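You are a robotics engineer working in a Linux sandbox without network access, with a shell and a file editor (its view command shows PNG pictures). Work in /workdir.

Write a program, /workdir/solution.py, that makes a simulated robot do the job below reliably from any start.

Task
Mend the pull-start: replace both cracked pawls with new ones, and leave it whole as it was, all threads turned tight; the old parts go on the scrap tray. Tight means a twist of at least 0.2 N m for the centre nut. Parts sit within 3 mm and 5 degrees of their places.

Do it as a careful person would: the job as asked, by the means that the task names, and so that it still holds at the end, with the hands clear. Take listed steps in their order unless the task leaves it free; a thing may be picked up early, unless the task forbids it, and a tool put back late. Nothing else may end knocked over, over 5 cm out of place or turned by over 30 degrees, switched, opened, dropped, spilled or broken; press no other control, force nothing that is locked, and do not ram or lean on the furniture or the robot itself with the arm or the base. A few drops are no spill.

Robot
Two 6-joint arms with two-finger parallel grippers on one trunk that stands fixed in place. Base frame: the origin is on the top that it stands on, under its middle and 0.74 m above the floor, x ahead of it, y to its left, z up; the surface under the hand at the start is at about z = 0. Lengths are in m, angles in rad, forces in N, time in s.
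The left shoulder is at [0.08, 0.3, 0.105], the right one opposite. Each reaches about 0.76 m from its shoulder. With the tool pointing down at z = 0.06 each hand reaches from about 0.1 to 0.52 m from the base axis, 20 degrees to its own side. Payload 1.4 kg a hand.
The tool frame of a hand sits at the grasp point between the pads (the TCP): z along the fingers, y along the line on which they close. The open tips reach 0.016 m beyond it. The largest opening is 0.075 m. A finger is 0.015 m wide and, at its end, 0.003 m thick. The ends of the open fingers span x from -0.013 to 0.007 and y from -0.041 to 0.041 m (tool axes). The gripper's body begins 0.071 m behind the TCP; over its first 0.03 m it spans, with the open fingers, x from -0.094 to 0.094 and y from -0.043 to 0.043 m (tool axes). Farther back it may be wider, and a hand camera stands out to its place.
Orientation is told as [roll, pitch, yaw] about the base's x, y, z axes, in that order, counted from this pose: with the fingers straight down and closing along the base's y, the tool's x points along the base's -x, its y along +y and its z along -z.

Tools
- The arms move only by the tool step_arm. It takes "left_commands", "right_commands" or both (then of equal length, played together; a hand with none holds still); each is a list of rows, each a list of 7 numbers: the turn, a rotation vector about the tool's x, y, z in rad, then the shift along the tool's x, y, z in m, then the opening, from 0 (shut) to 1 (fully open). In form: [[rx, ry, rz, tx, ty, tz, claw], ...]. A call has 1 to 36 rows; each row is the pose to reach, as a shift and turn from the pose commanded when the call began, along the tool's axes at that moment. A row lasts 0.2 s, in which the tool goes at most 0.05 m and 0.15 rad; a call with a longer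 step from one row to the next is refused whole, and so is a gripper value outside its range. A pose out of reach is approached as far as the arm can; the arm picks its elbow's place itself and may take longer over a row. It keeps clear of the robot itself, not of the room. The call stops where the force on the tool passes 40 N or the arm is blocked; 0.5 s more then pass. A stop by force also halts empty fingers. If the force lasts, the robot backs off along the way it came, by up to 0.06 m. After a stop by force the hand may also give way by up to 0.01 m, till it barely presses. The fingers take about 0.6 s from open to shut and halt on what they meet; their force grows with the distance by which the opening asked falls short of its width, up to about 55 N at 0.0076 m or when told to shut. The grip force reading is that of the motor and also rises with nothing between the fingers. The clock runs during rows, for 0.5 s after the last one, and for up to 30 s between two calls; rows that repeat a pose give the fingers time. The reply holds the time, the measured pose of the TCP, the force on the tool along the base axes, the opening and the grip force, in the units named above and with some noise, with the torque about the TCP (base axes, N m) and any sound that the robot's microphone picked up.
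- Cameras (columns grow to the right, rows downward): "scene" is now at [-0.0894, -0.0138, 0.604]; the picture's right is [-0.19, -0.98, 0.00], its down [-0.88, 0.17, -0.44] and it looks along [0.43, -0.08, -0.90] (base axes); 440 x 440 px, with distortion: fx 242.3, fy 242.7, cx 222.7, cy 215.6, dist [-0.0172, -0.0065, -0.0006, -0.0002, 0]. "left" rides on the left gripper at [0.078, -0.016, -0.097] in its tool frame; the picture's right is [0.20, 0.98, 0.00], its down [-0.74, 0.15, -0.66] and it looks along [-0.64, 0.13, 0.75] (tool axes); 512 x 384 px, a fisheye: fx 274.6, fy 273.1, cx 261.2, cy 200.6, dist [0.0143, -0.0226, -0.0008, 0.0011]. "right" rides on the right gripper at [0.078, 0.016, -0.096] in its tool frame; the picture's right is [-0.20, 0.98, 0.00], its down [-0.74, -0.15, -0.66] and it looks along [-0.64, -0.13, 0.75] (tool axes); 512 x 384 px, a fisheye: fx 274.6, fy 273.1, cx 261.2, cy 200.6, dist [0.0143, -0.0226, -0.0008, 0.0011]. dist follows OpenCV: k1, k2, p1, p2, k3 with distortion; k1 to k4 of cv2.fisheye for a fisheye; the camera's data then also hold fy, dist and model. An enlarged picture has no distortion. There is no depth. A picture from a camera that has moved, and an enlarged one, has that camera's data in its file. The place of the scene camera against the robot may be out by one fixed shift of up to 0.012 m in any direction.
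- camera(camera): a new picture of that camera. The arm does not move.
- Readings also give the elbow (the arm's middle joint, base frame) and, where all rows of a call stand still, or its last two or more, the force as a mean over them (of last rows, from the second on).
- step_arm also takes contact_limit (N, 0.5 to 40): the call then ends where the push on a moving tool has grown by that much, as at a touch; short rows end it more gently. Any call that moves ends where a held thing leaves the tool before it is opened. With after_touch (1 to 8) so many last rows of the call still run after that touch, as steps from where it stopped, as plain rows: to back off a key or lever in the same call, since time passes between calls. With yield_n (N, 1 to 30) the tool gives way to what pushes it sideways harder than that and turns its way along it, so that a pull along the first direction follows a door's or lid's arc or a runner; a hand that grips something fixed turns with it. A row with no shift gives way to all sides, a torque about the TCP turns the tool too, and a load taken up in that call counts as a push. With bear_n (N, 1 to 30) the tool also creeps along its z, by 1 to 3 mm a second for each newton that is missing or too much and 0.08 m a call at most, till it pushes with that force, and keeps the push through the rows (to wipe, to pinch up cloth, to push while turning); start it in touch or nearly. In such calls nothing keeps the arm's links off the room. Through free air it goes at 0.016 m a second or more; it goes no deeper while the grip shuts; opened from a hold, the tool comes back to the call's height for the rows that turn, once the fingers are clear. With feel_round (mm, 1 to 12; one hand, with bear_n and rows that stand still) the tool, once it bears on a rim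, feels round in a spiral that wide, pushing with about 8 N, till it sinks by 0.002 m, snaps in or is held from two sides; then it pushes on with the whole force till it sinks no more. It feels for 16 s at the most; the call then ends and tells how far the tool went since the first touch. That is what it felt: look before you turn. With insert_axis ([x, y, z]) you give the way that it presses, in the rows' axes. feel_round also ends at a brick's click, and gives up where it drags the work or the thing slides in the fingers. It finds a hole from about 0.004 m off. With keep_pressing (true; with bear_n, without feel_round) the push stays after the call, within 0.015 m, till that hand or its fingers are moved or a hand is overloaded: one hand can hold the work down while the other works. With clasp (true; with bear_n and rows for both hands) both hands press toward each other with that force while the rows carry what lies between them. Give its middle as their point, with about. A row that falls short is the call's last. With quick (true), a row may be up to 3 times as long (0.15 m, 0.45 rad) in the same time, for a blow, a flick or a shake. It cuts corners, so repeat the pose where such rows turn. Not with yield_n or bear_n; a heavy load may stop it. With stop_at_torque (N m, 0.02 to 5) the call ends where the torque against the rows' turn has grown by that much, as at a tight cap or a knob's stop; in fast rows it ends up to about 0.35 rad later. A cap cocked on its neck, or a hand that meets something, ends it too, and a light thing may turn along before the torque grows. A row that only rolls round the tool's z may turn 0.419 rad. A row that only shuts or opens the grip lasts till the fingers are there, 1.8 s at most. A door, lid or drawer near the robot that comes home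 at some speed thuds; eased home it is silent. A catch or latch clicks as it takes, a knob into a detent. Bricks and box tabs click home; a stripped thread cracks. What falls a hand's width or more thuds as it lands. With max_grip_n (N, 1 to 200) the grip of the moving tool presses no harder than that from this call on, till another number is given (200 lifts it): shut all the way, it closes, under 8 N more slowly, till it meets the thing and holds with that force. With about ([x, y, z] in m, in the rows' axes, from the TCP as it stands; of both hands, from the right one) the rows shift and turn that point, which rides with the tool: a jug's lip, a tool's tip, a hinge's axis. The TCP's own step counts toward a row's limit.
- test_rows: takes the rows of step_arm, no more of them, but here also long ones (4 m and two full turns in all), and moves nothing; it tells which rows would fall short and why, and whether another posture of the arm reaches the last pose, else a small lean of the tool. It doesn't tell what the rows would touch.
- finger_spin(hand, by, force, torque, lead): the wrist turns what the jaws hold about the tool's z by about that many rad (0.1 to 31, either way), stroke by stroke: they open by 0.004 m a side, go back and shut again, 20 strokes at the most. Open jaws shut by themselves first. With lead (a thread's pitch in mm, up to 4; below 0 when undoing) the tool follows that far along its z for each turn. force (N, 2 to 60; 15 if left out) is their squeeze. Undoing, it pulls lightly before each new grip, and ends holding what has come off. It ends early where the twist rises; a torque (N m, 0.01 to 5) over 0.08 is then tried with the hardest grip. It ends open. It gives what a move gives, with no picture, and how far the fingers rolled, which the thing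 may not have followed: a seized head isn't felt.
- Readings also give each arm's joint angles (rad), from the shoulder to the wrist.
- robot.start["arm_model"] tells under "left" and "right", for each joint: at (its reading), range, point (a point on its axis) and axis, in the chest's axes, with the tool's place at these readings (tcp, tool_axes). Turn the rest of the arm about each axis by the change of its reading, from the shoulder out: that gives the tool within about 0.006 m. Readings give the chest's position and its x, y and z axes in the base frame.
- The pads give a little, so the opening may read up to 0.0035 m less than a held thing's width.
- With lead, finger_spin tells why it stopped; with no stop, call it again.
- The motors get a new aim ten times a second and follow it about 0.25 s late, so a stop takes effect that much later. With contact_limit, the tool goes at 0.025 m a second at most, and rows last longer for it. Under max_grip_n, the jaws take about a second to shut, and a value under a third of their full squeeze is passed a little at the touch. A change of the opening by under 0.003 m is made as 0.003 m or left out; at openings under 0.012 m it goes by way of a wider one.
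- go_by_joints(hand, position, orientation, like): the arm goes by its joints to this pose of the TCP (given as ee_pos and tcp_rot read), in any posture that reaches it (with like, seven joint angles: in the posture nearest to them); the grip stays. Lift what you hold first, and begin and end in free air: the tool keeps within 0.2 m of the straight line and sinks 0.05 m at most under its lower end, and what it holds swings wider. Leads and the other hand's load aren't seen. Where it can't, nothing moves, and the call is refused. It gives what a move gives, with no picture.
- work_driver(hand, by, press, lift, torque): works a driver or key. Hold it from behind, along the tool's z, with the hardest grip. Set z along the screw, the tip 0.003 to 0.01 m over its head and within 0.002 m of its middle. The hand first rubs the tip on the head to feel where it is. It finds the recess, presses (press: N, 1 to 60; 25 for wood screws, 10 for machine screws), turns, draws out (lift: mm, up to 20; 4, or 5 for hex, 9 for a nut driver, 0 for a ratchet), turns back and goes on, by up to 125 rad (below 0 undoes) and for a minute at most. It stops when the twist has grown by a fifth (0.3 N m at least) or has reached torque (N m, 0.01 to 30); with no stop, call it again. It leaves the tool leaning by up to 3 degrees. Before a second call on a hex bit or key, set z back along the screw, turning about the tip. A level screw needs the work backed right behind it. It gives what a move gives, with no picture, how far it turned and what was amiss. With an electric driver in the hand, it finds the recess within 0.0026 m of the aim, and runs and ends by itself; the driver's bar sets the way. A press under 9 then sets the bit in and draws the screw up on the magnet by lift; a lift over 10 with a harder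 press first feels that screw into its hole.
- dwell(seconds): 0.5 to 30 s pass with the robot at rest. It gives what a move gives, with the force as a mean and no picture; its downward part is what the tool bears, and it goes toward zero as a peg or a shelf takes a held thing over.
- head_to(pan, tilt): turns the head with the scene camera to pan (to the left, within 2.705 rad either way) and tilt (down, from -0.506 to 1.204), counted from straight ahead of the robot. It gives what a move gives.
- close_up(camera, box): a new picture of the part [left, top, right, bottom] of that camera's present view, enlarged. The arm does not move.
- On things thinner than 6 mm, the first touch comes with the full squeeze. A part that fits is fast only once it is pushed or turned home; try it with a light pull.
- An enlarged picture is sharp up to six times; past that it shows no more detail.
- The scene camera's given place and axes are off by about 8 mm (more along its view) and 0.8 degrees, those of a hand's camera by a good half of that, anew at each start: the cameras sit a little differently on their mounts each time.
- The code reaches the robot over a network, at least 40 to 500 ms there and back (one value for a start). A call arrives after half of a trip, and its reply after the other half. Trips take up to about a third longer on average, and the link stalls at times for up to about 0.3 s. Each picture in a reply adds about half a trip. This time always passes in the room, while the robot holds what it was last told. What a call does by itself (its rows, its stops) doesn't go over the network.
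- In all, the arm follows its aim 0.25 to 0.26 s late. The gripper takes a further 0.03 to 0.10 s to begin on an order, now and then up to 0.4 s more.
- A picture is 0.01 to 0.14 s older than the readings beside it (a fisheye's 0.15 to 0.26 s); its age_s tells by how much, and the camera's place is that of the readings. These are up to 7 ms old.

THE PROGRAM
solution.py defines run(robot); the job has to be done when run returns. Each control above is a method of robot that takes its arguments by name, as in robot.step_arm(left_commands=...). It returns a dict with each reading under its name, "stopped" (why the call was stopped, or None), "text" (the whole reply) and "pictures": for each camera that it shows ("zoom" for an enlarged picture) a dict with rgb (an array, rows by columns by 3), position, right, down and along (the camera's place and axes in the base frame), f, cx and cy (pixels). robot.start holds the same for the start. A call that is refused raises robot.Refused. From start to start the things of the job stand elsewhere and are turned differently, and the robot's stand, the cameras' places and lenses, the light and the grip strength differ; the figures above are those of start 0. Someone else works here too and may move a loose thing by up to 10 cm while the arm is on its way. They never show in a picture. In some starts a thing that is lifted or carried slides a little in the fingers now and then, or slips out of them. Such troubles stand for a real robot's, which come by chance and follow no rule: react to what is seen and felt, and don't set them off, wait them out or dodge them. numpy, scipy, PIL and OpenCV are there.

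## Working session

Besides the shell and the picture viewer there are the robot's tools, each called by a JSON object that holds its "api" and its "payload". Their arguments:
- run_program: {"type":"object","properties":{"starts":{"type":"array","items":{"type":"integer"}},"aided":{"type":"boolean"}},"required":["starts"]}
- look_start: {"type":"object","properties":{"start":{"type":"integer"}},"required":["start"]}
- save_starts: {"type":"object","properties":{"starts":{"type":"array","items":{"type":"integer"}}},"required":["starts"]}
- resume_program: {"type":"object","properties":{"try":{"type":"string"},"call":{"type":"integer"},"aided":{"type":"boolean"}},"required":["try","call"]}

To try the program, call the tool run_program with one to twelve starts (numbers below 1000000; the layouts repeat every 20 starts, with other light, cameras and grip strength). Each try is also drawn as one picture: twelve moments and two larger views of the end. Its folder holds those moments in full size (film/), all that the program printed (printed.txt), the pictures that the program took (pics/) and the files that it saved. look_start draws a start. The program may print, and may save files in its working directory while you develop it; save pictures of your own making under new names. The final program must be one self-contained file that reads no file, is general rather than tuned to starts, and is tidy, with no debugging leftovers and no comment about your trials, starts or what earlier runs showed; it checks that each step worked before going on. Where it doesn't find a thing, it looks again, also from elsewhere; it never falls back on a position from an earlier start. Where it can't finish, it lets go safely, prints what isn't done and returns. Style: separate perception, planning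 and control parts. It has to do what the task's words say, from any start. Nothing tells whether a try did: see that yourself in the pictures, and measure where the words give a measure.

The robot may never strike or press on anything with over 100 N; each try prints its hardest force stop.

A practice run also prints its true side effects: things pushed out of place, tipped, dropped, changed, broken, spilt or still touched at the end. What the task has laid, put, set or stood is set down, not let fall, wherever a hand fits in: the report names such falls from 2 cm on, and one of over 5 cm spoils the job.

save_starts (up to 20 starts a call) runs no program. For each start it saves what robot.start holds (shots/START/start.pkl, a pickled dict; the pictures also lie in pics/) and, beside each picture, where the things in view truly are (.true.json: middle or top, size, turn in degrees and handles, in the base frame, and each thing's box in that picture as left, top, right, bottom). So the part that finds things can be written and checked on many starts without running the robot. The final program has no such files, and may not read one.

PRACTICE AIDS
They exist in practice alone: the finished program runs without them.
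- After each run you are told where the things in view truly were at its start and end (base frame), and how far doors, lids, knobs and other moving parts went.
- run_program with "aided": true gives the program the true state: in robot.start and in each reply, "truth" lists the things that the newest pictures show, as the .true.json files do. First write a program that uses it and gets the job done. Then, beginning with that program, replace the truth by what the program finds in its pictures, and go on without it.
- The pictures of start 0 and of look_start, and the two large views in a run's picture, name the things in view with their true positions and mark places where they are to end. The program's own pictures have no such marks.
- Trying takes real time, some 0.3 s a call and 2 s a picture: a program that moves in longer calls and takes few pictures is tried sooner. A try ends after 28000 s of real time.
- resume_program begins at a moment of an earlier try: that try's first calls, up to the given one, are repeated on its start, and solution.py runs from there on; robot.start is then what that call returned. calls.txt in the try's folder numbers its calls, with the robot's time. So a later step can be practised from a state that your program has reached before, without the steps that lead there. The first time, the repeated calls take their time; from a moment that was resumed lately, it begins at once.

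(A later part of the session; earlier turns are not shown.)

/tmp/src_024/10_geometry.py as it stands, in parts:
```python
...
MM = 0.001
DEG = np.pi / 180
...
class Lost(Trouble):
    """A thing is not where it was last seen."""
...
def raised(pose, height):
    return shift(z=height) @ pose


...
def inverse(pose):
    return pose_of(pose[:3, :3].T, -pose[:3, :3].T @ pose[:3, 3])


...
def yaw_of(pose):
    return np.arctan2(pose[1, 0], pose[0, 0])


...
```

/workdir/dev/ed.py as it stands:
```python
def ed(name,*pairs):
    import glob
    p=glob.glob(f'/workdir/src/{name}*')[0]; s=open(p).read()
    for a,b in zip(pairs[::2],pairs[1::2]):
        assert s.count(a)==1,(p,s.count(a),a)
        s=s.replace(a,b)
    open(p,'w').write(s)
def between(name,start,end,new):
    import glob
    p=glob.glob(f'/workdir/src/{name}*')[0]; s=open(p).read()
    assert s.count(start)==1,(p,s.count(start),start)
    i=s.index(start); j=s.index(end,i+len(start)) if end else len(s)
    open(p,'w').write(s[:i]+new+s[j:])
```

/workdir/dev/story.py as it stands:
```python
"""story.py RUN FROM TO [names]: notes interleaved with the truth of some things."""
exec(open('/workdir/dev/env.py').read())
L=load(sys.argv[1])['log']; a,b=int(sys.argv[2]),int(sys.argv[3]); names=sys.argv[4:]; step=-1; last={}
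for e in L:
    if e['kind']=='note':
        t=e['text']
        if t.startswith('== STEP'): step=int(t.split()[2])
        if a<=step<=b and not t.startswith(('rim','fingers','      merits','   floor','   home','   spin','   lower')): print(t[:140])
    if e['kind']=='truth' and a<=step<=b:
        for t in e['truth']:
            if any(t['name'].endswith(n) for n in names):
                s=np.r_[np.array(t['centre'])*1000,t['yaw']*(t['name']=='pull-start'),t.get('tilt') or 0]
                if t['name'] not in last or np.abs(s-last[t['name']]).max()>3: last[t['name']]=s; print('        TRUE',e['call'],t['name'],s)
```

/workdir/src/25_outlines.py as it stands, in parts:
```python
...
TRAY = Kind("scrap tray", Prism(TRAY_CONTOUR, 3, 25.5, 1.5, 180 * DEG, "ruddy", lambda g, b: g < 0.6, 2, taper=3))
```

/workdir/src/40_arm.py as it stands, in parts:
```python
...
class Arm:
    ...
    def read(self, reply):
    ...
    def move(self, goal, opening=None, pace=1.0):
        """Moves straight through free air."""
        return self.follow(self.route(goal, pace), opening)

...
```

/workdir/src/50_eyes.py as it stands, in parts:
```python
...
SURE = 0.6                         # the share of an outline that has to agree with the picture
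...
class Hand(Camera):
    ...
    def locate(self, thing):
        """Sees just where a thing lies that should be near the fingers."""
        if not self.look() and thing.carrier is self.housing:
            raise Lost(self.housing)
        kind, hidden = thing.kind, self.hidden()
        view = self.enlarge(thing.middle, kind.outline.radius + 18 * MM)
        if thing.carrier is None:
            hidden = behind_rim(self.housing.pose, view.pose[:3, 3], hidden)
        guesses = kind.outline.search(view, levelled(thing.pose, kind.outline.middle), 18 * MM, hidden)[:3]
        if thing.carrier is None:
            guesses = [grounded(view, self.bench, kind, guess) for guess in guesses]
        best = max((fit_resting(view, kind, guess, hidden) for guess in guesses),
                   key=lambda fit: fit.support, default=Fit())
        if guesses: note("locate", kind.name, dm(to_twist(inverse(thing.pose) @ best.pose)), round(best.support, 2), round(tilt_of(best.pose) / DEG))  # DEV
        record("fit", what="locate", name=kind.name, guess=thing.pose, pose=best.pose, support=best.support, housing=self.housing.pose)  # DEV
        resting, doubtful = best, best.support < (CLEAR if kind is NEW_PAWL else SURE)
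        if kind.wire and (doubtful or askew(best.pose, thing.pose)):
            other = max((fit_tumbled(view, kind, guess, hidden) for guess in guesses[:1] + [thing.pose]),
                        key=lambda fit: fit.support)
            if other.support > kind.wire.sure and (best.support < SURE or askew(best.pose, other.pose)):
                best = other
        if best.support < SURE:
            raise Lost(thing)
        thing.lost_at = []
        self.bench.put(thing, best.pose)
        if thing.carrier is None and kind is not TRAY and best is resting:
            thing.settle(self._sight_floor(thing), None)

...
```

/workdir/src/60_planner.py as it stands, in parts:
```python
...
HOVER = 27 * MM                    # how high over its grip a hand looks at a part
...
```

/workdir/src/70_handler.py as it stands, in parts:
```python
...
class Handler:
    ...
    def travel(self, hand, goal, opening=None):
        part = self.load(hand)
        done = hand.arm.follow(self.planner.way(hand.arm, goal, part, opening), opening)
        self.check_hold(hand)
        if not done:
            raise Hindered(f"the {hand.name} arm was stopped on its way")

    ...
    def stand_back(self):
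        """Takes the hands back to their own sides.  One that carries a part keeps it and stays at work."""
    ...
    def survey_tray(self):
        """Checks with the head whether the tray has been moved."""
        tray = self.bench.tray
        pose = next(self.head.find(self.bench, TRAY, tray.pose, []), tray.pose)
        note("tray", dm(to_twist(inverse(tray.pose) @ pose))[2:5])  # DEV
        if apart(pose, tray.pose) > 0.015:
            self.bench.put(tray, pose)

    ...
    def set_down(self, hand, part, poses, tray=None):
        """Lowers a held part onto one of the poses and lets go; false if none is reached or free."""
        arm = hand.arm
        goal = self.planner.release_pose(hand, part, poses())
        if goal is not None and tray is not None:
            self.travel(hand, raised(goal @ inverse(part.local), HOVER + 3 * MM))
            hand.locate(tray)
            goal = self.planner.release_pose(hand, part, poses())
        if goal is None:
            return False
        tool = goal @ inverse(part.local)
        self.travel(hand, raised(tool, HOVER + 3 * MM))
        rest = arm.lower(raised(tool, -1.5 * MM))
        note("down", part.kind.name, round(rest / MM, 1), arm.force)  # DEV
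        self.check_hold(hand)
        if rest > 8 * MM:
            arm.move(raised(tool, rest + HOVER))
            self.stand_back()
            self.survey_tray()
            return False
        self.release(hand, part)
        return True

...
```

{"api": "run_program", "payload": {"starts": [360,361,363,367,375,378], "aided": true}}

```text
start 360: the program ran to its end; ended at 283 s after 196 calls; force stops 0; side effects: none; picture: runs/036_start360/film.png
truly, at the start (base frame, m): white pawl middle [0.255, -0.03, 0.017], turned 138.0 degrees; white pawl middle [0.175, -0.058, 0.017], turned -99.0 degrees; pawl retainer middle [0.265, 0.1, 0.059], turned -90.0 degrees; friction washer middle [0.265, 0.1, 0.068], turned -90.0 degrees; centre nut middle [0.265, 0.1, 0.079], turned -90.0 degrees; cracked pawl middle [0.236, 0.086, 0.047], turned -105.0 degrees; cracked pawl middle [0.294, 0.114, 0.047], turned 75.0 degrees; scrap tray middle [0.405, -0.101, 0.024], turned -102.0 degrees; blue t-shirt middle [0.326, -0.417, 0.05], its own corners (two of the hem, then the upper outer ends) [[0.369, -0.318, 0.006], [0.35, -0.35, 0.005], [0.286, -0.32, 0.034], [0.301, -0.32, 0.008]], the middle of its top edge [0.305, -0.475, 0.082], 12% lying open; washing basket middle [0.32, -0.42, 0.045], turned 0.0 degrees; pull-start job board middle [0.3, 0.1, 0.005], turned -90.0 degrees; pull-start middle [0.291, 0.1, 0.046], turned -90.0 degrees; pull-start leaflet middle [0.576, 0.096, 0.133], turned -89.0 degrees
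truly, at the end (base frame, m): white pawl middle [0.255, -0.03, 0.017], turned 138.0 degrees; white pawl middle [0.175, -0.058, 0.017], turned -99.0 degrees; pawl retainer middle [0.374, 0.233, 0.017], turned -151.0 degrees; friction washer middle [0.33, 0.294, 0.014], turned -28.0 degrees; centre nut middle [0.27, 0.293, 0.018], turned -20.0 degrees; cracked pawl middle [0.409, -0.076, 0.021], turned -146.0 degrees; cracked pawl middle [0.4, -0.125, 0.021], turned 78.0 degrees; scrap tray middle [0.405, -0.101, 0.024], turned -102.0 degrees; blue t-shirt middle [0.326, -0.417, 0.05], its own corners (two of the hem, then the upper outer ends) [[0.369, -0.318, 0.006], [0.35, -0.35, 0.005], [0.286, -0.32, 0.034], [0.301, -0.32, 0.008]], the middle of its top edge [0.305, -0.475, 0.082], 12% lying open; washing basket middle [0.32, -0.42, 0.045], turned 0.0 degrees; pull-start middle [0.29, 0.1, 0.046], turned -90.0 degrees; pull-start job board middle [0.3, 0.1, 0.005], turned -90.0 degrees; pull-start leaflet middle [0.576, 0.096, 0.133], turned -89.0 degrees
Both pawls are replaced and the nut is tight.

start 361: the program ran to its end; ended at 279 s after 184 calls; force stops 0; side effects: none; picture: runs/036_start361/film.png
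truly, at the start (base frame, m): white pawl middle [0.191, -0.127, 0.017], turned 5.0 degrees; white pawl middle [0.272, -0.137, 0.017], turned -106.0 degrees; pawl retainer middle [0.265, 0.1, 0.059], turned -90.0 degrees; centre nut middle [0.265, 0.1, 0.079], turned -90.0 degrees; cracked pawl middle [0.236, 0.086, 0.047], turned -105.0 degrees; cracked pawl middle [0.294, 0.114, 0.047], turned 75.0 degrees; scrap tray middle [0.383, -0.112, 0.024], turned 178.0 degrees; blue t-shirt middle [0.326, -0.417, 0.05], its own corners (two of the hem, then the upper outer ends) [[0.369, -0.318, 0.006], [0.35, -0.35, 0.005], [0.286, -0.32, 0.034], [0.301, -0.32, 0.008]], the middle of its top edge [0.305, -0.475, 0.082], 12% lying open; washing basket middle [0.32, -0.42, 0.045], turned 0.0 degrees; pull-start job board middle [0.3, 0.1, 0.005], turned -90.0 degrees; pull-start middle [0.291, 0.1, 0.046], turned -90.0 degrees; pull-start leaflet middle [0.586, 0.114, 0.133], turned -91.0 degrees
truly, at the end (base frame, m): white pawl middle [0.191, -0.127, 0.017], turned 5.0 degrees; white pawl middle [0.272, -0.137, 0.017], turned -106.0 degrees; pawl retainer middle [0.359, 0.235, 0.017], turned -150.0 degrees; friction washer middle [0.328, 0.295, 0.014], turned -30.0 degrees; centre nut middle [0.269, 0.293, 0.018], turned -22.0 degrees; cracked pawl middle [0.358, -0.108, 0.021], turned -136.0 degrees; cracked pawl middle [0.407, -0.116, 0.021], turned 132.0 degrees; scrap tray middle [0.383, -0.112, 0.024], turned 178.0 degrees; blue t-shirt middle [0.326, -0.417, 0.05], its own corners (two of the hem, then the upper outer ends) [[0.369, -0.318, 0.006], [0.35, -0.35, 0.005], [0.286, -0.32, 0.034], [0.301, -0.32, 0.008]], the middle of its top edge [0.305, -0.475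, 0.082], 12% lying open; washing basket middle [0.32, -0.42, 0.045], turned 0.0 degrees; pull-start middle [0.29, 0.102, 0.046], turned -90.0 degrees; pull-start job board middle [0.3, 0.1, 0.005], turned -90.0 degrees; pull-start leaflet middle [0.586, 0.114, 0.133], turned -91.0 degrees
Both pawls are replaced and the nut is tight.

start 363: the program ran to its end; ended at 299 s after 195 calls; force stops 0; side effects: none; picture: runs/036_start363/film.png
truly, at the start (base frame, m): white pawl middle [0.308, -0.179, 0.017], turned -21.0 degrees; white pawl middle [0.211, -0.153, 0.017], turned 78.0 degrees; pawl retainer middle [0.315, 0.05, 0.059], turned -90.0 degrees; centre nut middle [0.315, 0.05, 0.079], turned -90.0 degrees; cracked pawl middle [0.286, 0.036, 0.047], turned -105.0 degrees; cracked pawl middle [0.344, 0.064, 0.047], turned 75.0 degrees; scrap tray middle [0.411, -0.147, 0.024], turned 95.0 degrees; blue t-shirt middle [0.376, -0.467, 0.05], its own corners (two of the hem, then the upper outer ends) [[0.419, -0.368, 0.006], [0.4, -0.4, 0.005], [0.336, -0.37, 0.034], [0.351, -0.37, 0.008]], the middle of its top edge [0.355, -0.525, 0.082], 12% lying open; washing basket middle [0.37, -0.47, 0.045], turned 0.0 degrees; pull-start middle [0.341, 0.05, 0.046], turned -90.0 degrees; pull-start job board middle [0.35, 0.05, 0.005], turned -90.0 degrees; pull-start leaflet middle [0.638, 0.019, 0.133], turned -90.0 degrees
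truly, at the end (base frame, m): white pawl middle [0.308, -0.179, 0.017], turned -21.0 degrees; white pawl middle [0.211, -0.153, 0.017], turned 78.0 degrees; pawl retainer middle [0.426, 0.183, 0.017], turned -90.0 degrees; friction washer middle [0.38, 0.242, 0.014], turned -30.0 degrees; centre nut middle [0.322, 0.243, 0.018], turned -23.0 degrees; cracked pawl middle [0.414, -0.17, 0.021], turned -175.0 degrees; cracked pawl middle [0.408, -0.123, 0.021], turned -40.0 degrees; scrap tray middle [0.411, -0.147, 0.024], turned 95.0 degrees; blue t-shirt middle [0.376, -0.467, 0.05], its own corners (two of the hem, then the upper outer ends) [[0.419, -0.368, 0.006], [0.4, -0.4, 0.005], [0.336, -0.37, 0.034], [0.351, -0.37, 0.008]], the middle of its top edge [0.355, -0.525, 0.082], 12% lying open; washing basket middle [0.37, -0.47, 0.045], turned 0.0 degrees; pull-start middle [0.341, 0.049, 0.046], turned -90.0 degrees; pull-start job board middle [0.35, 0.05, 0.005], turned -90.0 degrees
Both pawls are replaced and the nut is tight.

start 367: the program ran to its end; ended at 298 s after 192 calls; force stops 0; side effects: none; picture: runs/036_start367/film.png
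truly, at the start (base frame, m): white pawl middle [0.132, -0.112, 0.012], turned 172.0 degrees; white pawl middle [0.179, -0.073, 0.017], turned 10.0 degrees; pawl retainer middle [0.265, 0.1, 0.059], turned -90.0 degrees; friction washer middle [0.265, 0.1, 0.068], turned -90.0 degrees; centre nut middle [0.265, 0.1, 0.079], turned -90.0 degrees; cracked pawl middle [0.236, 0.086, 0.047], turned -105.0 degrees; cracked pawl middle [0.294, 0.114, 0.047], turned 75.0 degrees; scrap tray middle [0.356, -0.103, 0.024], turned -66.0 degrees; blue t-shirt middle [0.326, -0.417, 0.05], its own corners (two of the hem, then the upper outer ends) [[0.369, -0.318, 0.006], [0.35, -0.35, 0.005], [0.286, -0.32, 0.034], [0.301, -0.32, 0.008]], the middle of its top edge [0.305, -0.475, 0.082], 12% lying open; washing basket middle [0.32, -0.42, 0.045], turned 0.0 degrees; pull-start job board middle [0.3, 0.1, 0.005], turned -90.0 degrees; pull-start middle [0.291, 0.1, 0.046], turned -90.0 degrees; pull-start leaflet middle [0.578, 0.094, 0.133], turned -93.0 degrees
truly, at the end (base frame, m): white pawl middle [0.132, -0.111, 0.012], turned 172.0 degrees; white pawl middle [0.179, -0.073, 0.017], turned 10.0 degrees; pawl retainer middle [0.376, 0.234, 0.017], turned -30.0 degrees; friction washer middle [0.328, 0.292, 0.014], turned -30.0 degrees; centre nut middle [0.27, 0.294, 0.018], turned -22.0 degrees; cracked pawl middle [0.366, -0.126, 0.021], turned -156.0 degrees; cracked pawl middle [0.346, -0.079, 0.021], turned 114.0 degrees; scrap tray middle [0.356, -0.103, 0.024], turned -66.0 degrees; blue t-shirt middle [0.326, -0.417, 0.05], its own corners (two of the hem, then the upper outer ends) [[0.369, -0.318, 0.006], [0.35, -0.35, 0.005], [0.286, -0.32, 0.034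], [0.301, -0.32, 0.008]], the middle of its top edge [0.305, -0.475, 0.082], 12% lying open; washing basket middle [0.32, -0.42, 0.045], turned 0.0 degrees; pull-start middle [0.291, 0.1, 0.046], turned -90.0 degrees; pull-start job board middle [0.3, 0.1, 0.005], turned -90.0 degrees; pull-start leaflet middle [0.578, 0.094, 0.133], turned -93.0 degrees
Both pawls are replaced and the nut is tight.

start 375: the program ran to its end; ended at 314 s after 191 calls; force stops 0; side effects: none; picture: runs/036_start375/film.png
truly, at the start (base frame, m): white pawl middle [0.207, -0.126, 0.017], turned -168.0 degrees; white pawl middle [0.121, -0.033, 0.006], turned -63.0 degrees; pawl retainer middle [0.265, 0.1, 0.059], turned -90.0 degrees; centre nut middle [0.265, 0.1, 0.079], turned -90.0 degrees; cracked pawl middle [0.236, 0.086, 0.047], turned -105.0 degrees; cracked pawl middle [0.294, 0.114, 0.047], turned 75.0 degrees; scrap tray middle [0.325, -0.104, 0.024], turned 152.0 degrees; blue t-shirt middle [0.326, -0.417, 0.05], its own corners (two of the hem, then the upper outer ends) [[0.369, -0.318, 0.006], [0.35, -0.35, 0.005], [0.286, -0.32, 0.034], [0.301, -0.32, 0.008]], the middle of its top edge [0.305, -0.475, 0.082], 12% lying open; washing basket middle [0.32, -0.42, 0.045], turned 0.0 degrees; pull-start job board middle [0.3, 0.1, 0.005], turned -90.0 degrees; pull-start middle [0.291, 0.1, 0.046], turned -90.0 degrees; pull-start leaflet middle [0.576, 0.114, 0.133], turned -89.0 degrees
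truly, at the end (base frame, m): white pawl middle [0.207, -0.126, 0.017], turned -168.0 degrees; white pawl middle [0.121, -0.033, 0.006], turned -63.0 degrees; pawl retainer middle [0.358, 0.233, 0.017], turned -30.0 degrees; friction washer middle [0.328, 0.294, 0.014], turned -29.0 degrees; centre nut middle [0.272, 0.293, 0.018], turned -20.0 degrees; cracked pawl middle [0.348, -0.115, 0.021], turned -163.0 degrees; cracked pawl middle [0.302, -0.09, 0.021], turned 107.0 degrees; scrap tray middle [0.325, -0.104, 0.024], turned 153.0 degrees; blue t-shirt middle [0.326, -0.417, 0.05], its own corners (two of the hem, then the upper outer ends) [[0.369, -0.318, 0.006], [0.35, -0.35, 0.005], [0.286, -0.32, 0.034], [0.301, -0.32, 0.008]], the middle of its top edge [0.305, -0.475, 0.082], 12% lying open; washing basket middle [0.32, -0.42, 0.045], turned 0.0 degrees; pull-start middle [0.291, 0.1, 0.046], turned -90.0 degrees; pull-start job board middle [0.3, 0.1, 0.005], turned -90.0 degrees; pull-start leaflet middle [0.576, 0.114, 0.133], turned -89.0 degrees
Both pawls are replaced and the nut is tight.

start 378: the program ran to its end; ended at 441 s after 274 calls; force stops 0; side effects: none; picture: runs/036_start378/film.png
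truly, at the start (base frame, m): white pawl middle [0.178, -0.033, 0.017], turned 178.0 degrees; white pawl middle [0.169, 0.004, 0.017], turned -160.0 degrees; pawl retainer middle [0.265, 0.15, 0.059], turned -90.0 degrees; friction washer middle [0.265, 0.15, 0.068], turned -90.0 degrees; centre nut middle [0.265, 0.15, 0.079], turned -90.0 degrees; cracked pawl middle [0.236, 0.136, 0.047], turned -105.0 degrees; cracked pawl middle [0.294, 0.164, 0.047], turned 75.0 degrees; scrap tray middle [0.335, -0.066, 0.024], turned -111.0 degrees; blue t-shirt middle [0.326, -0.367, 0.05], its own corners (two of the hem, then the upper outer ends) [[0.369, -0.268, 0.006], [0.35, -0.3, 0.005], [0.286, -0.27, 0.035], [0.301, -0.27, 0.008]], the middle of its top edge [0.304, -0.426, 0.082], 12% lying open; washing basket middle [0.32, -0.37, 0.045], turned 0.0 degrees; pull-start job board middle [0.3, 0.15, 0.005], turned -90.0 degrees; pull-start middle [0.291, 0.15, 0.046], turned -90.0 degrees; pull-start leaflet middle [0.58, 0.15, 0.133], turned -90.0 degrees
truly, at the end (base frame, m): white pawl middle [0.178, -0.033, 0.017], turned 178.0 degrees; white pawl middle [0.169, 0.004, 0.017], turned -160.0 degrees; pawl retainer middle [0.357, 0.285, 0.017], turned -29.0 degrees; friction washer middle [0.329, 0.345, 0.014], turned -29.0 degrees; centre nut middle [0.272, 0.343, 0.018], turned -30.0 degrees; cracked pawl middle [0.34, -0.114, 0.021], turned -156.0 degrees; cracked pawl middle [0.325, -0.09, 0.021], turned -66.0 degrees; scrap tray middle [0.336, -0.066, 0.024], turned -111.0 degrees; blue t-shirt middle [0.326, -0.367, 0.05], its own corners (two of the hem, then the upper outer ends) [[0.369, -0.268, 0.006], [0.35, -0.3, 0.005], [0.286, -0.27,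 0.034], [0.301, -0.27, 0.008]], the middle of its top edge [0.305, -0.426, 0.082], 12% lying open; washing basket middle [0.32, -0.37, 0.045], turned 0.0 degrees; pull-start middle [0.291, 0.15, 0.046], turned -90.0 degrees; pull-start job board middle [0.3, 0.15, 0.005], turned -90.0 degrees; pull-start leaflet middle [0.58, 0.15, 0.133], turned -90.0 degrees
Both pawls are replaced and the nut is tight.
```

```bash
cd /workdir; for s in 360 363 367; do echo == $s; python3 dev/story.py 036_start$s 5 6 tray | grep "FAKE\|LOST\|down\|TRUE\|locate scrap\|HIND" | cut -c1-110; done;  echo == 378; python3 dev/story.py 036_start378 5 6 tray "cracked pawl" | grep -v "survey\|TRUE.*cracked" | cut -c1-125
```

```text
== 360
FAKE [-51.33 -21.69   0.  ]
        TRUE 120 scrap tray [ 405. -101.   24.   -0.    0.]
locate scrap tray [  0.52   0.74 -80.07  18.36 -11.35  -4.22] 0.0 0
LOST scrap tray
locate scrap tray [ 0.01  0.81 -0.1  -1.29  2.83 -0.35] 0.9 1
down cracked pawl 3.3 [0.9 0.4 1.9]
FAKE [-57.7 -26.3   0. ]
down cracked pawl 3.3 [-1.4  1.7 -0.4]
LOST scrap tray
locate scrap tray [ 0.94  0.19 -0.36 -1.77 -1.09 -2.  ] 0.92 0
down cracked pawl 3.9 [0.8 0.8 2. ]
== 363
FAKE [ -4.37 -34.19   0.  ]
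        TRUE 118 scrap tray [ 411. -147.   24.    0.    0.]
locate scrap tray [-1.55  0.2   5.98 -5.43  4.82  0.65] 0.44 0
LOST scrap tray
locate scrap tray [-1.23  0.09  0.2   0.58 -0.6  -1.35] 0.91 0
down cracked pawl 4.5 [-1.1  0.3  2.4]
FAKE [ 32.75 -69.7    0.  ]
down cracked pawl 2.4 [-0.7  0.2  1.9]
locate scrap tray [ -0.32  -0.19 -83.94   5.27  -7.42  -0.54] 0.0 0
LOST scrap tray
locate scrap tray [-2.18 -0.42  0.08 -0.6   1.73 -2.4 ] 0.84 1
down cracked pawl 3.4 [0.3 0.8 2. ]
== 367
FAKE [39.23 -8.35  0.  ]
        TRUE 122 scrap tray [ 356. -103.   24.   -0.    0.]
locate scrap tray [  0.57   1.09  79.41  -8.6  -13.83  -0.16] 0.35 0
LOST scrap tray
locate scrap tray [-0.36  1.06  0.77  3.84 -2.8   0.12] 0.91 0
down cracked pawl 4.9 [ 0.3 -0.3  2.7]
FAKE [-24.43 -42.53   0.  ]
LOST scrap tray
locate scrap tray [-0.59  0.76  0.74 -2.41  2.5  -1.41] 0.95 0
down cracked pawl 4.6 [ 0.2 -0.8  1.3]
== 378
== STEP 5 scrap the first cracked pawl call 112 t 177.6 03:11:03
FAKE [-20.32 -90.9    0.  ]
leg cracked pawl right 0.16 True [ 31.26  -0.   177.27] [ 169.64  314.72 -179.89   13.55]
        TRUE 113 scrap tray [335. -66.  24.  -0.   0.]
locate cracked pawl [-0.02 -0.12 -0.27  2.43 -0.17  0.61] 0.78 0
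grip cracked pawl 12.1 [-0.04 -0.17 -0.2  -0.45 -0.31  0.63]
LOST scrap tray
scan scene scrap tray fit_resting [ -1.42  -0.77  67.86 339.27 -65.39  11.55] 0.75
locate scrap tray [ 1.34  0.27 -0.14 -3.24  0.03  3.  ] 0.89 0
down cracked pawl 2.1 [-2.   0.5  1.8]
locate cracked pawl [ 0.   -0.16  0.01 -0.48 -0.16  0.81] 0.85 0
== STEP 6 scrap the second cracked pawl call 151 t 235.7 03:13:36
FAKE [ 0.63 31.94  0.  ]
leg cracked pawl left 0.23 True [0. 0. 0.] [-149.81  344.72  -13.2    16.55]
locate cracked pawl [-0.03 -0.09  0.13 -1.18 -0.52  1.28] 0.88 0
grip cracked pawl 12.1 [-0.   -0.04 -0.04  0.1  -0.39  0.63]
locate scrap tray [-0.22 -0.39 83.01 -7.94  2.75 -2.18] 0.67 0
down cracked pawl 24.6 [-1.7 -0.3 10.4]
   split 2 1
scan scene scrap tray fit_resting [ -1.41  -0.76  67.84 339.64 -65.46  11.55] 0.74
tray [-90.34 -13.53  18.35]
down cracked pawl 3.2 [-1.1 -0.5  2.2]
locate cracked pawl [ 0.27 -0.44 -0.3  -0.05 -0.46  0.5 ] 0.94 1
leg cracked pawl left 0.17 True [  0. -20.   0.] [-67.16 330.59 -87.69  13.55]
locate cracked pawl [ 0.01  0.37  0.1  -0.8   0.07 -0.48] 0.87 0
grip cracked pawl 12.1 [-0.08 -0.32  0.18 -0.71  0.01  0.22]
locate scrap tray [-0.56  0.72  0.13  0.3  -2.78  0.28] 0.88 1
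down cracked pawl 13.5 [0.  1.4 4.7]
scan scene scrap tray fit_resting [ -1.41  -0.76  67.84 339.69 -65.54  11.54] 0.74
tray [179.86  -0.23   2.86]
down cracked pawl 1.4 [0.  1.6 2. ]
locate cracked pawl [ 0.18 -0.08  0.08  0.12  0.51 -0.12] 0.88 0
leg cracked pawl left 0.17 True [  0. -20.   0.] [-67.01 327.95 -86.94  13.76]
locate cracked pawl [ 0.01  0.04 -0.01  0.02  0.13 -0.12] 0.82 0
grip cracked pawl 12.1 [-0.02  0.32  0.1   0.11  0.22  0.36]
locate scrap tray [-0.15  0.03 -0.03 -0.14  0.07 -0.14] 0.92 1
down cracked pawl 13.6 [-0.2 -0.5  4. ]
scan scene scrap tray fit_resting [ -1.39  -0.75  67.86 339.72 -65.64  11.53] 0.74
tray [179.91  -0.02   2.86]
down cracked pawl 1.3 [-0.3  0.3  0.6]
locate cracked pawl [ 0.17  0.    0.    0.    0.47 -0.26] 0.83 0
leg cracked pawl left 0.17 True [  0. -20.   0.] [-67.04 328.05 -86.83  13.62]
locate cracked pawl [ 0.06  0.   -0.01 -0.14 -0.03  0.09] 0.84 0
grip cracked pawl 12.1 [-0.14 -0.11 -0.07 -0.2   1.22 -0.09]
locate scrap tray [ 0.06  0.01 -0.04  0.31 -0.16 -0.12] 0.91 1
down cracked pawl 13.0 [-0.4  0.8  3.7]
   split 2 1
scan scene scrap tray fit_resting [ -1.38  -0.74  67.88 339.73 -65.69  11.54] 0.74
tray [179.97  -0.29   3.04]
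down cracked pawl 1.1 [ 2.2 -0.3  0.2]
locate cracked pawl [ 0.24 -0.01 -0.05  0.21  0.39 -0.09] 0.85 0
leg cracked pawl left 0.17 True [  0. -20.   0.] [-67.08 327.78 -87.05  13.49]
locate cracked pawl [-0.05  0.02  0.1  -0.14  0.14 -0.13] 0.84 0
grip cracked pawl 12.1 [ 0.01 -0.24 -0.06 -0.34  0.34 -0.47]
locate scrap tray [ 0.   -0.08  0.03 -0.53  0.41  0.3 ] 0.91 1
down cracked pawl 12.7 [-0.9  1.4  2.6]
   split 2 1
scan scene scrap tray fit_resting [ -1.39  -0.74  67.89 339.8  -65.77  11.53] 0.74
tray [179.95   0.29   2.73]
down cracked pawl 1.2 [-0.1  0.1  1.1]
locate cracked pawl [ 0.19 -0.02  0.07  0.18  0.63 -0.04] 0.85 0
leg cracked pawl left 0.17 True [  0. -20.   0.] [-67.05 328.37 -86.72  13.81]
locate cracked pawl [-0.   -0.03 -0.12  0.15 -0.04 -0.17] 0.85 0
grip cracked pawl 12.1 [-0.05  0.04  0.31  0.66  0.4   0.02]
locate scrap tray [-0.02  0.06  0.14 -0.17  0.5  -0.1 ] 0.94 1
down cracked pawl 2.5 [ 0.  -1.9  0.9]
locate cracked pawl [ 0.   -0.28  0.01 -0.69  0.21  2.15] 0.77 0
== END call 274 t 440.7 03:20:47
```

```bash
cd /workdir; grep -h "locate scrap tray" runs/0[12]*/notes.txt runs/03[0-5]*/notes.txt | tr -d '[]' | awk '{print $6, $7, $8, $10}' | python3 -c "
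import sys,numpy as np
a=np.array([list(map(float,l.split())) for l in sys.stdin]); a=a[a[:,3]>0.5]
print(len(a)); print(np.sort(a[:,3])[:25]); print(np.sort(np.abs(a[:,0]))[-8:]); print(np.sort(np.hypot(a[:,1],a[:,2]))[-8:]); print(a[np.abs(a[:,0])>5])"
```

```text
142
[0.51 0.54 0.56 0.62 0.69 0.69 0.71 0.73 0.73 0.74 0.75 0.75 0.75 0.77
 0.77 0.78 0.79 0.79 0.79 0.79 0.8  0.8  0.81 0.81 0.81]
[ 0.67  0.67  0.69  0.69  0.72  1.25  7.82 89.34]
[ 6.2839478   6.54536477  6.55167917  6.67679564  8.16545161 18.30958765
 20.95872134 31.89308703]
[[-89.34 -13.59  12.27   0.51]
 [  7.82 -16.17  27.49   0.75]]
```

```bash
cd /workdir; cat > /tmp/e3.py <<'E'
exec(open('/workdir/dev/ed.py').read())
ed('70','''        if rest > 8 * MM:
            arm.move(raised(tool, rest + HOVER))
            self.stand_back()
            self.survey_tray()
            return False
''','''        if rest > 8 * MM:              # has met something that is not on the map
            arm.move(raised(tool, rest + HOVER))
            self.stand_back()
            self.survey_tray()
            self.travel(hand, raised(tool, rest + HOVER))
            return False
''')
ed('50','''        if best.support < SURE:
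            raise Lost(thing)
''','''        if best.support < SURE or kind is TRAY and abs(yaw_of(inverse(thing.pose) @ best.pose)) > 10 * DEG:
            raise Lost(thing)
''')
E
python3 /tmp/e3.py; grep -h "^down" runs/02[0-9]*/notes.txt runs/03[0-5]*/notes.txt | tr -d '[]' | awk '{print $(NF-3)}' | sort -n | tail -12 | tr '\n' ' '; grep -c "" src/*.py; sed -n 1,132p src/10_geometry.py
```

```text
8.9 8.9 9.0 9.1 9.2 9.2 9.3 14.1 25.0 26.8 28.1 33.0 src/10_geometry.py:132
src/20_view.py:234
src/25_outlines.py:321
src/30_bench.py:195
src/40_arm.py:318
src/50_eyes.py:336
src/60_planner.py:237
src/70_handler.py:332
src/80_nut.py:202
src/90_job.py:96
"""Replace the two cracked pawls of a pull-start and put it together again.

Perception  fits outlines of the known parts to the pictures.  The housing's green rim is the
            reference that ties the head camera and both (inexact) arms to one frame.
Control     moves the soft arms in that frame, making up for their friction.
Planning    picks arms, grips and places, and runs the steps of the job, checking each of them.

Poses are 4 x 4 matrices in metres; a twist is a rotation vector followed by a shift.
"""
from collections import namedtuple
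from itertools import chain, islice

import cv2
import numpy as np
from scipy import ndimage, signal
from scipy.spatial.transform import Rotation

MM = 0.001
DEG = np.pi / 180
ALONG, ACROSS, UP = np.eye(3)


class Trouble(Exception):
    """A step of the job could not be done."""


class Hindered(Trouble):
    """Something went wrong that another try may get over."""


class Lost(Trouble):
    """A thing is not where it was last seen."""

    def __init__(self, thing):
        super().__init__("a thing is not to be seen")
        self.thing = thing


# ---------------------------------------------------------------------------------------------
# Geometry
# ---------------------------------------------------------------------------------------------

def pose_of(rotation=np.eye(3), position=(0, 0, 0)):
    pose = np.eye(4)
    pose[:3, :3] = rotation
    pose[:3, 3] = position
    return pose


def shift(x=0.0, y=0.0, z=0.0):
    return pose_of(position=(x, y, z))


def turn(vector):
    return pose_of(cv2.Rodrigues(np.array(vector, float))[0])


def flat(x, y, z, yaw=0.0):
    """The pose of a thing that lies level."""
    return shift(x, y, z) @ turn(UP * yaw)


def raised(pose, height):
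    return shift(z=height) @ pose


def levelled(pose, point):
    """The pose with its tilt taken out, turning about a point of the thing."""
    return flat(*carry(pose, point), yaw_of(pose)) @ shift(*-np.asarray(point))


def turned_about(point, vector):
    return shift(*point) @ turn(vector) @ shift(*-point)


def turn_between(start, end):
    """The shortest turn from one direction to another."""
    return turn(unit(np.cross(start, end)) * np.arccos(np.clip(start @ end, -1, 1)))


def inverse(pose):
    return pose_of(pose[:3, :3].T, -pose[:3, :3].T @ pose[:3, 3])


def carry(pose, points):
    return np.asarray(points) @ pose[:3, :3].T + pose[:3, 3]


def from_twist(twist):
    return shift(*twist[3:]) @ turn(twist[:3])


def to_twist(pose):
    return np.r_[Rotation.from_matrix(pose[:3, :3]).as_rotvec(), pose[:3, 3]]


def blend(start, end, share):
    return start @ from_twist(share * to_twist(inverse(start) @ end))


def yaw_of(pose):
    return np.arctan2(pose[1, 0], pose[0, 0])


def tilt_of(pose):
    return np.arccos(np.clip(pose[2, 2], -1, 1))


def wrap(angle):
    return (angle + np.pi) % (2 * np.pi) - np.pi


def unit(vectors):
    return vectors / (np.linalg.norm(vectors, axis=-1, keepdims=True) + 1e-12)


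def apart(first, second):
    """The level distance between two poses."""
    return np.linalg.norm(first[:2, 3] - second[:2, 3])


def spread(angles, lengths):
    """Standard deviations of a twist, from degrees and millimetres."""
    return np.r_[np.ones(3) * angles * DEG, np.ones(3) * lengths * MM]


def square_up(matrix):
    left, _, right = np.linalg.svd(matrix)
    return left @ right


POINTING_DOWN = pose_of(np.diag([-1.0, 1.0, -1.0]))
```

```bash
cd /workdir; grep -E "^down [a-z ]+ ([7-9]|[1-9][0-9])\.[0-9]" runs/02[0-9]*/notes.txt runs/03[0-5]*/notes.txt | cut -c6-90
```

```text
027_start5415/notes.txt:down nut 9.1 [-0.8 -0.3  7.8]
027_start5415/notes.txt:down nut 9.0 [-0.7 -0.3  7.6]
027_start5415/notes.txt:down nut 33.0 [ 0.9 -0.6  0.8]
031_start302/notes.txt:down cracked pawl 7.6 [0.6 0.6 3.1]
031_start309/notes.txt:down new pawl 9.3 [3.5 2.3 5.7]
031_start309/notes.txt:down new pawl 8.8 [0.3 2.7 5.5]
031_start309/notes.txt:down new pawl 9.2 [ 1.5 -0.3  3.3]
031_start309/notes.txt:down new pawl 9.2 [3.9 2.3 5.9]
031_start309/notes.txt:down new pawl 8.9 [-0.1 -0.2  3.9]
031_start309/notes.txt:down new pawl 8.9 [0.2 2.4 5.1]
031_start309/notes.txt:down new pawl 8.7 [-0.8 -1.3  5.3]
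031_start309/notes.txt:down new pawl 8.4 [ 0.  -0.2  4.6]
031_start309/notes.txt:down new pawl 8.5 [1.6 1.6 4.2]
031_start309/notes.txt:down new pawl 8.7 [0.  0.8 4.5]
031_start309/notes.txt:down new pawl 8.8 [2.4 0.6 4. ]
031_start309/notes.txt:down new pawl 8.8 [2.  3.  6.6]
031_start309/notes.txt:down new pawl 8.6 [-1.  -1.1  3.6]
031_start309/notes.txt:down new pawl 8.3 [-1.1 -1.2  3.9]
031_start309/notes.txt:down new pawl 8.6 [3.  0.8 5.3]
031_start309/notes.txt:down new pawl 7.9 [1.  1.7 2.2]
033_start321/notes.txt:down nut 14.1 [ 1.2 -1.8  0.1]
033_start338/notes.txt:down cracked pawl 25.0 [-3.6 -1.5 16.8]
033_start338/notes.txt:down cracked pawl 28.1 [-0.8 -0.5 13. ]
033_start338/notes.txt:down cracked pawl 26.8 [-0.4 -1.2 11.6]
```

```bash
cd /workdir; python3 - <<'E'
exec(open('/workdir/dev/ed.py').read())
ed('70','if rest > 8 * MM:              # has','if rest > 11 * MM:             # has')
E
python3 dev/story.py 033_start321 2 2 nut | grep -v "tumbled nut" | cut -c1-130 | tail -22; python3 dev/story.py 031_start309 7 8 "white pawl" | grep -v "TRUE\|tumbled new" | grep -B8 -m1 "down new pawl 9.3" | cut -c1-130
```

```text
leg nut left 0.18 False [ 42.37  42.37 -82.58] [177.45 238.98 272.94  15.63]
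locate nut [89.14  3.53  3.5  -0.69 12.45  8.36] 0.38 0
leg nut left 0.12 False [-43.38 -56.54 -65.84] [103.83 236.34 268.44  15.73]
locate nut [-89.66  -5.56   5.53   0.74 -13.62  14.98] 0.29 0
leg nut left 0.18 False [ 41.54  41.54 -82.87] [177.72 238.98 272.78  15.38]
locate nut [88.09  4.14  4.02  0.83  9.67  9.19] 0.34 0
leg nut left 0.12 False [-43.99 -57.33 -65.57] [103.71 236.22 268.37  15.95]
locate nut [-90.67  -4.03   4.08   1.09 -14.24  16.18] 0.27 0
leg nut left 0.18 False [ 41.69  41.69 -82.82] [177.67 238.98 272.81  15.43]
locate nut [88.29  4.04  3.94  0.69  9.91  8.6 ] 0.31 0
leg nut left 0.12 False [-44.06 -57.41 -65.54] [103.7  236.21 268.36  15.97]
locate nut [-90.77  -3.92   3.97   1.17 -14.32  15.85] 0.28 0
grip nut 26.4 [-0.23 -0.33 -0.3  -0.89  0.26  0.71]
        TRUE 126 centre nut [242. 265.  33.  -0.  69.]
down nut 14.1 [ 1.2 -1.8  0.1]
   split 9 1
        TRUE 128 centre nut [252. 249.  52.  -0.  69.]
        TRUE 129 centre nut [262. 242.  56.  -0.  68.]
        TRUE 130 centre nut [260. 244.  25.  -0.  69.]
down nut -0.3 [ 0.2  0.6 -0.6]
        TRUE 131 centre nut [250. 254.  18.  -0.   0.]
locate nut [ 0.06 -0.03 -0.    0.14 16.14 -0.7 ] 1.0 0
seated new pawl True [-0.27 -0.    0.02  0.34  0.96  0.3 ] [-0.2  0.   2.1]
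locate new pawl [ 0.06 -0.39 -0.39 -1.4   0.53  1.2 ] 0.9 0
== STEP 8 fit the second new pawl call 231 t 358.7 01:08:04
leg new pawl right 0.27 False [0.   5.93 0.  ] [  0.   211.35 -33.78  11.  ]
locate new pawl [-1.72 -7.43  1.09 -1.66  1.29  3.3 ] 0.49 19
leg new pawl right 0.27 False [ 0.   10.33  0.  ] [  0.   211.35 -33.78  11.  ]
locate new pawl [-2.98  0.01 -0.22 -2.93 -0.88  2.27] 0.66 21
grip new pawl 12.0 [-0.1  -0.13  0.05 -0.37  0.72  0.46]
down new pawl 9.3 [3.5 2.3 5.7]
```

```bash
cd /workdir; python3 dev/story.py 033_start321 2 2 nut | cut -c1-130 | head -48;  for r in runs/03[13]_*; do echo -n "$(basename $r) "; awk '/== STEP/{if(n>4)printf "%s:%d ",s,n; n=0; s=$3} /^leg|^LOST|^HIND/{n++} END{print ""}' $r/notes.txt; done
```

```text
== STEP 2 set the nut aside call 82 t 123.7 01:57:56
        TRUE 83 centre nut [257. 154.  51.  -0. 180.]
DROP nut 1 [262.72 176.41  85.05]
LOST nut
survey [0.13 0.39 0.42] True
scan scene nut fit_resting [-179.99    1.27   -0.03  253.04  158.47   58.89] 0.84
leg nut left 0.16 False [ 88.26 115.03 -32.13] [108.97 238.98 278.82  27.22]
locate nut [-0.22  0.08 -0.   -0.64 -0.19 -2.42] 0.76 180
grip nut 26.1 [ 0.12  0.05  0.24 -0.21  0.55 -0.  ]
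        TRUE 98 centre nut [255. 154.  70.  -0. 180.]
        TRUE 100 centre nut [238. 264.  54.   0.  99.]
        TRUE 101 centre nut [238. 264.  25.   0.  99.]
down nut 1.1 [ 0.3 -0.6  0.6]
        TRUE 102 centre nut [242. 266.  24.  -0.  90.]
locate nut [-0.06  0.05 -0.   -2.16  4.98  4.49] 0.0 0
   tumbled nut 0.84 89 [241.15 270.36  26.86]
   tumbled nut 0.84 89 [241.15 270.36  26.86]
leg nut left 0.18 False [ 42.37  42.37 -82.58] [177.45 238.98 272.94  15.63]
locate nut [89.14  3.53  3.5  -0.69 12.45  8.36] 0.38 0
   tumbled nut 0.9 90 [241.27 270.82  24.44]
   tumbled nut 0.89 90 [241.29 270.75  24.39]
leg nut left 0.12 False [-43.38 -56.54 -65.84] [103.83 236.34 268.44  15.73]
locate nut [-89.66  -5.56   5.53   0.74 -13.62  14.98] 0.29 0
   tumbled nut 0.85 92 [239.65 270.05  24.34]
   tumbled nut 0.86 88 [239.64 270.05  24.44]
leg nut left 0.18 False [ 41.54  41.54 -82.87] [177.72 238.98 272.78  15.38]
locate nut [88.09  4.14  4.02  0.83  9.67  9.19] 0.34 0
   tumbled nut 0.88 90 [241.22 270.92  24.2 ]
   tumbled nut 0.92 91 [241.07 271.76  24.79]
leg nut left 0.12 False [-43.99 -57.33 -65.57] [103.71 236.22 268.37  15.95]
locate nut [-90.67  -4.03   4.08   1.09 -14.24  16.18] 0.27 0
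   tumbled nut 0.89 88 [239.72 270.18  24.72]
   tumbled nut 0.89 89 [239.65 270.21  24.96]
leg nut left 0.18 False [ 41.69  41.69 -82.82] [177.67 238.98 272.81  15.43]
locate nut [88.29  4.04  3.94  0.69  9.91  8.6 ] 0.31 0
   tumbled nut 0.88 90 [241.22 270.57  24.27]
   tumbled nut 0.9 91 [241.09 271.25  24.75]
leg nut left 0.12 False [-44.06 -57.41 -65.54] [103.7  236.21 268.36  15.97]
locate nut [-90.77  -3.92   3.97   1.17 -14.32  15.85] 0.28 0
   tumbled nut 0.89 92 [239.88 270.03  24.37]
   tumbled nut 0.89 92 [239.87 270.03  24.41]
grip nut 26.4 [-0.23 -0.33 -0.3  -0.89  0.26  0.71]
        TRUE 126 centre nut [242. 265.  33.  -0.  69.]
down nut 14.1 [ 1.2 -1.8  0.1]
   split 9 1
        TRUE 128 centre nut [252. 249.  52.  -0.  69.]
        TRUE 129 centre nut [262. 242.  56.  -0.  68.]
        TRUE 130 centre nut [260. 244.  25.  -0.  69.]
031_start300 
031_start302 
031_start303 
031_start305 
031_start307 2:18 8:6 
031_start309 
031_start311 
031_start312 
031_start316 
031_start317 6:5 
033_start303 
033_start321 2:8 7:6 
033_start324 
033_start328 2:11 
033_start330 
033_start333 
033_start335 
033_start338 5:5 
```

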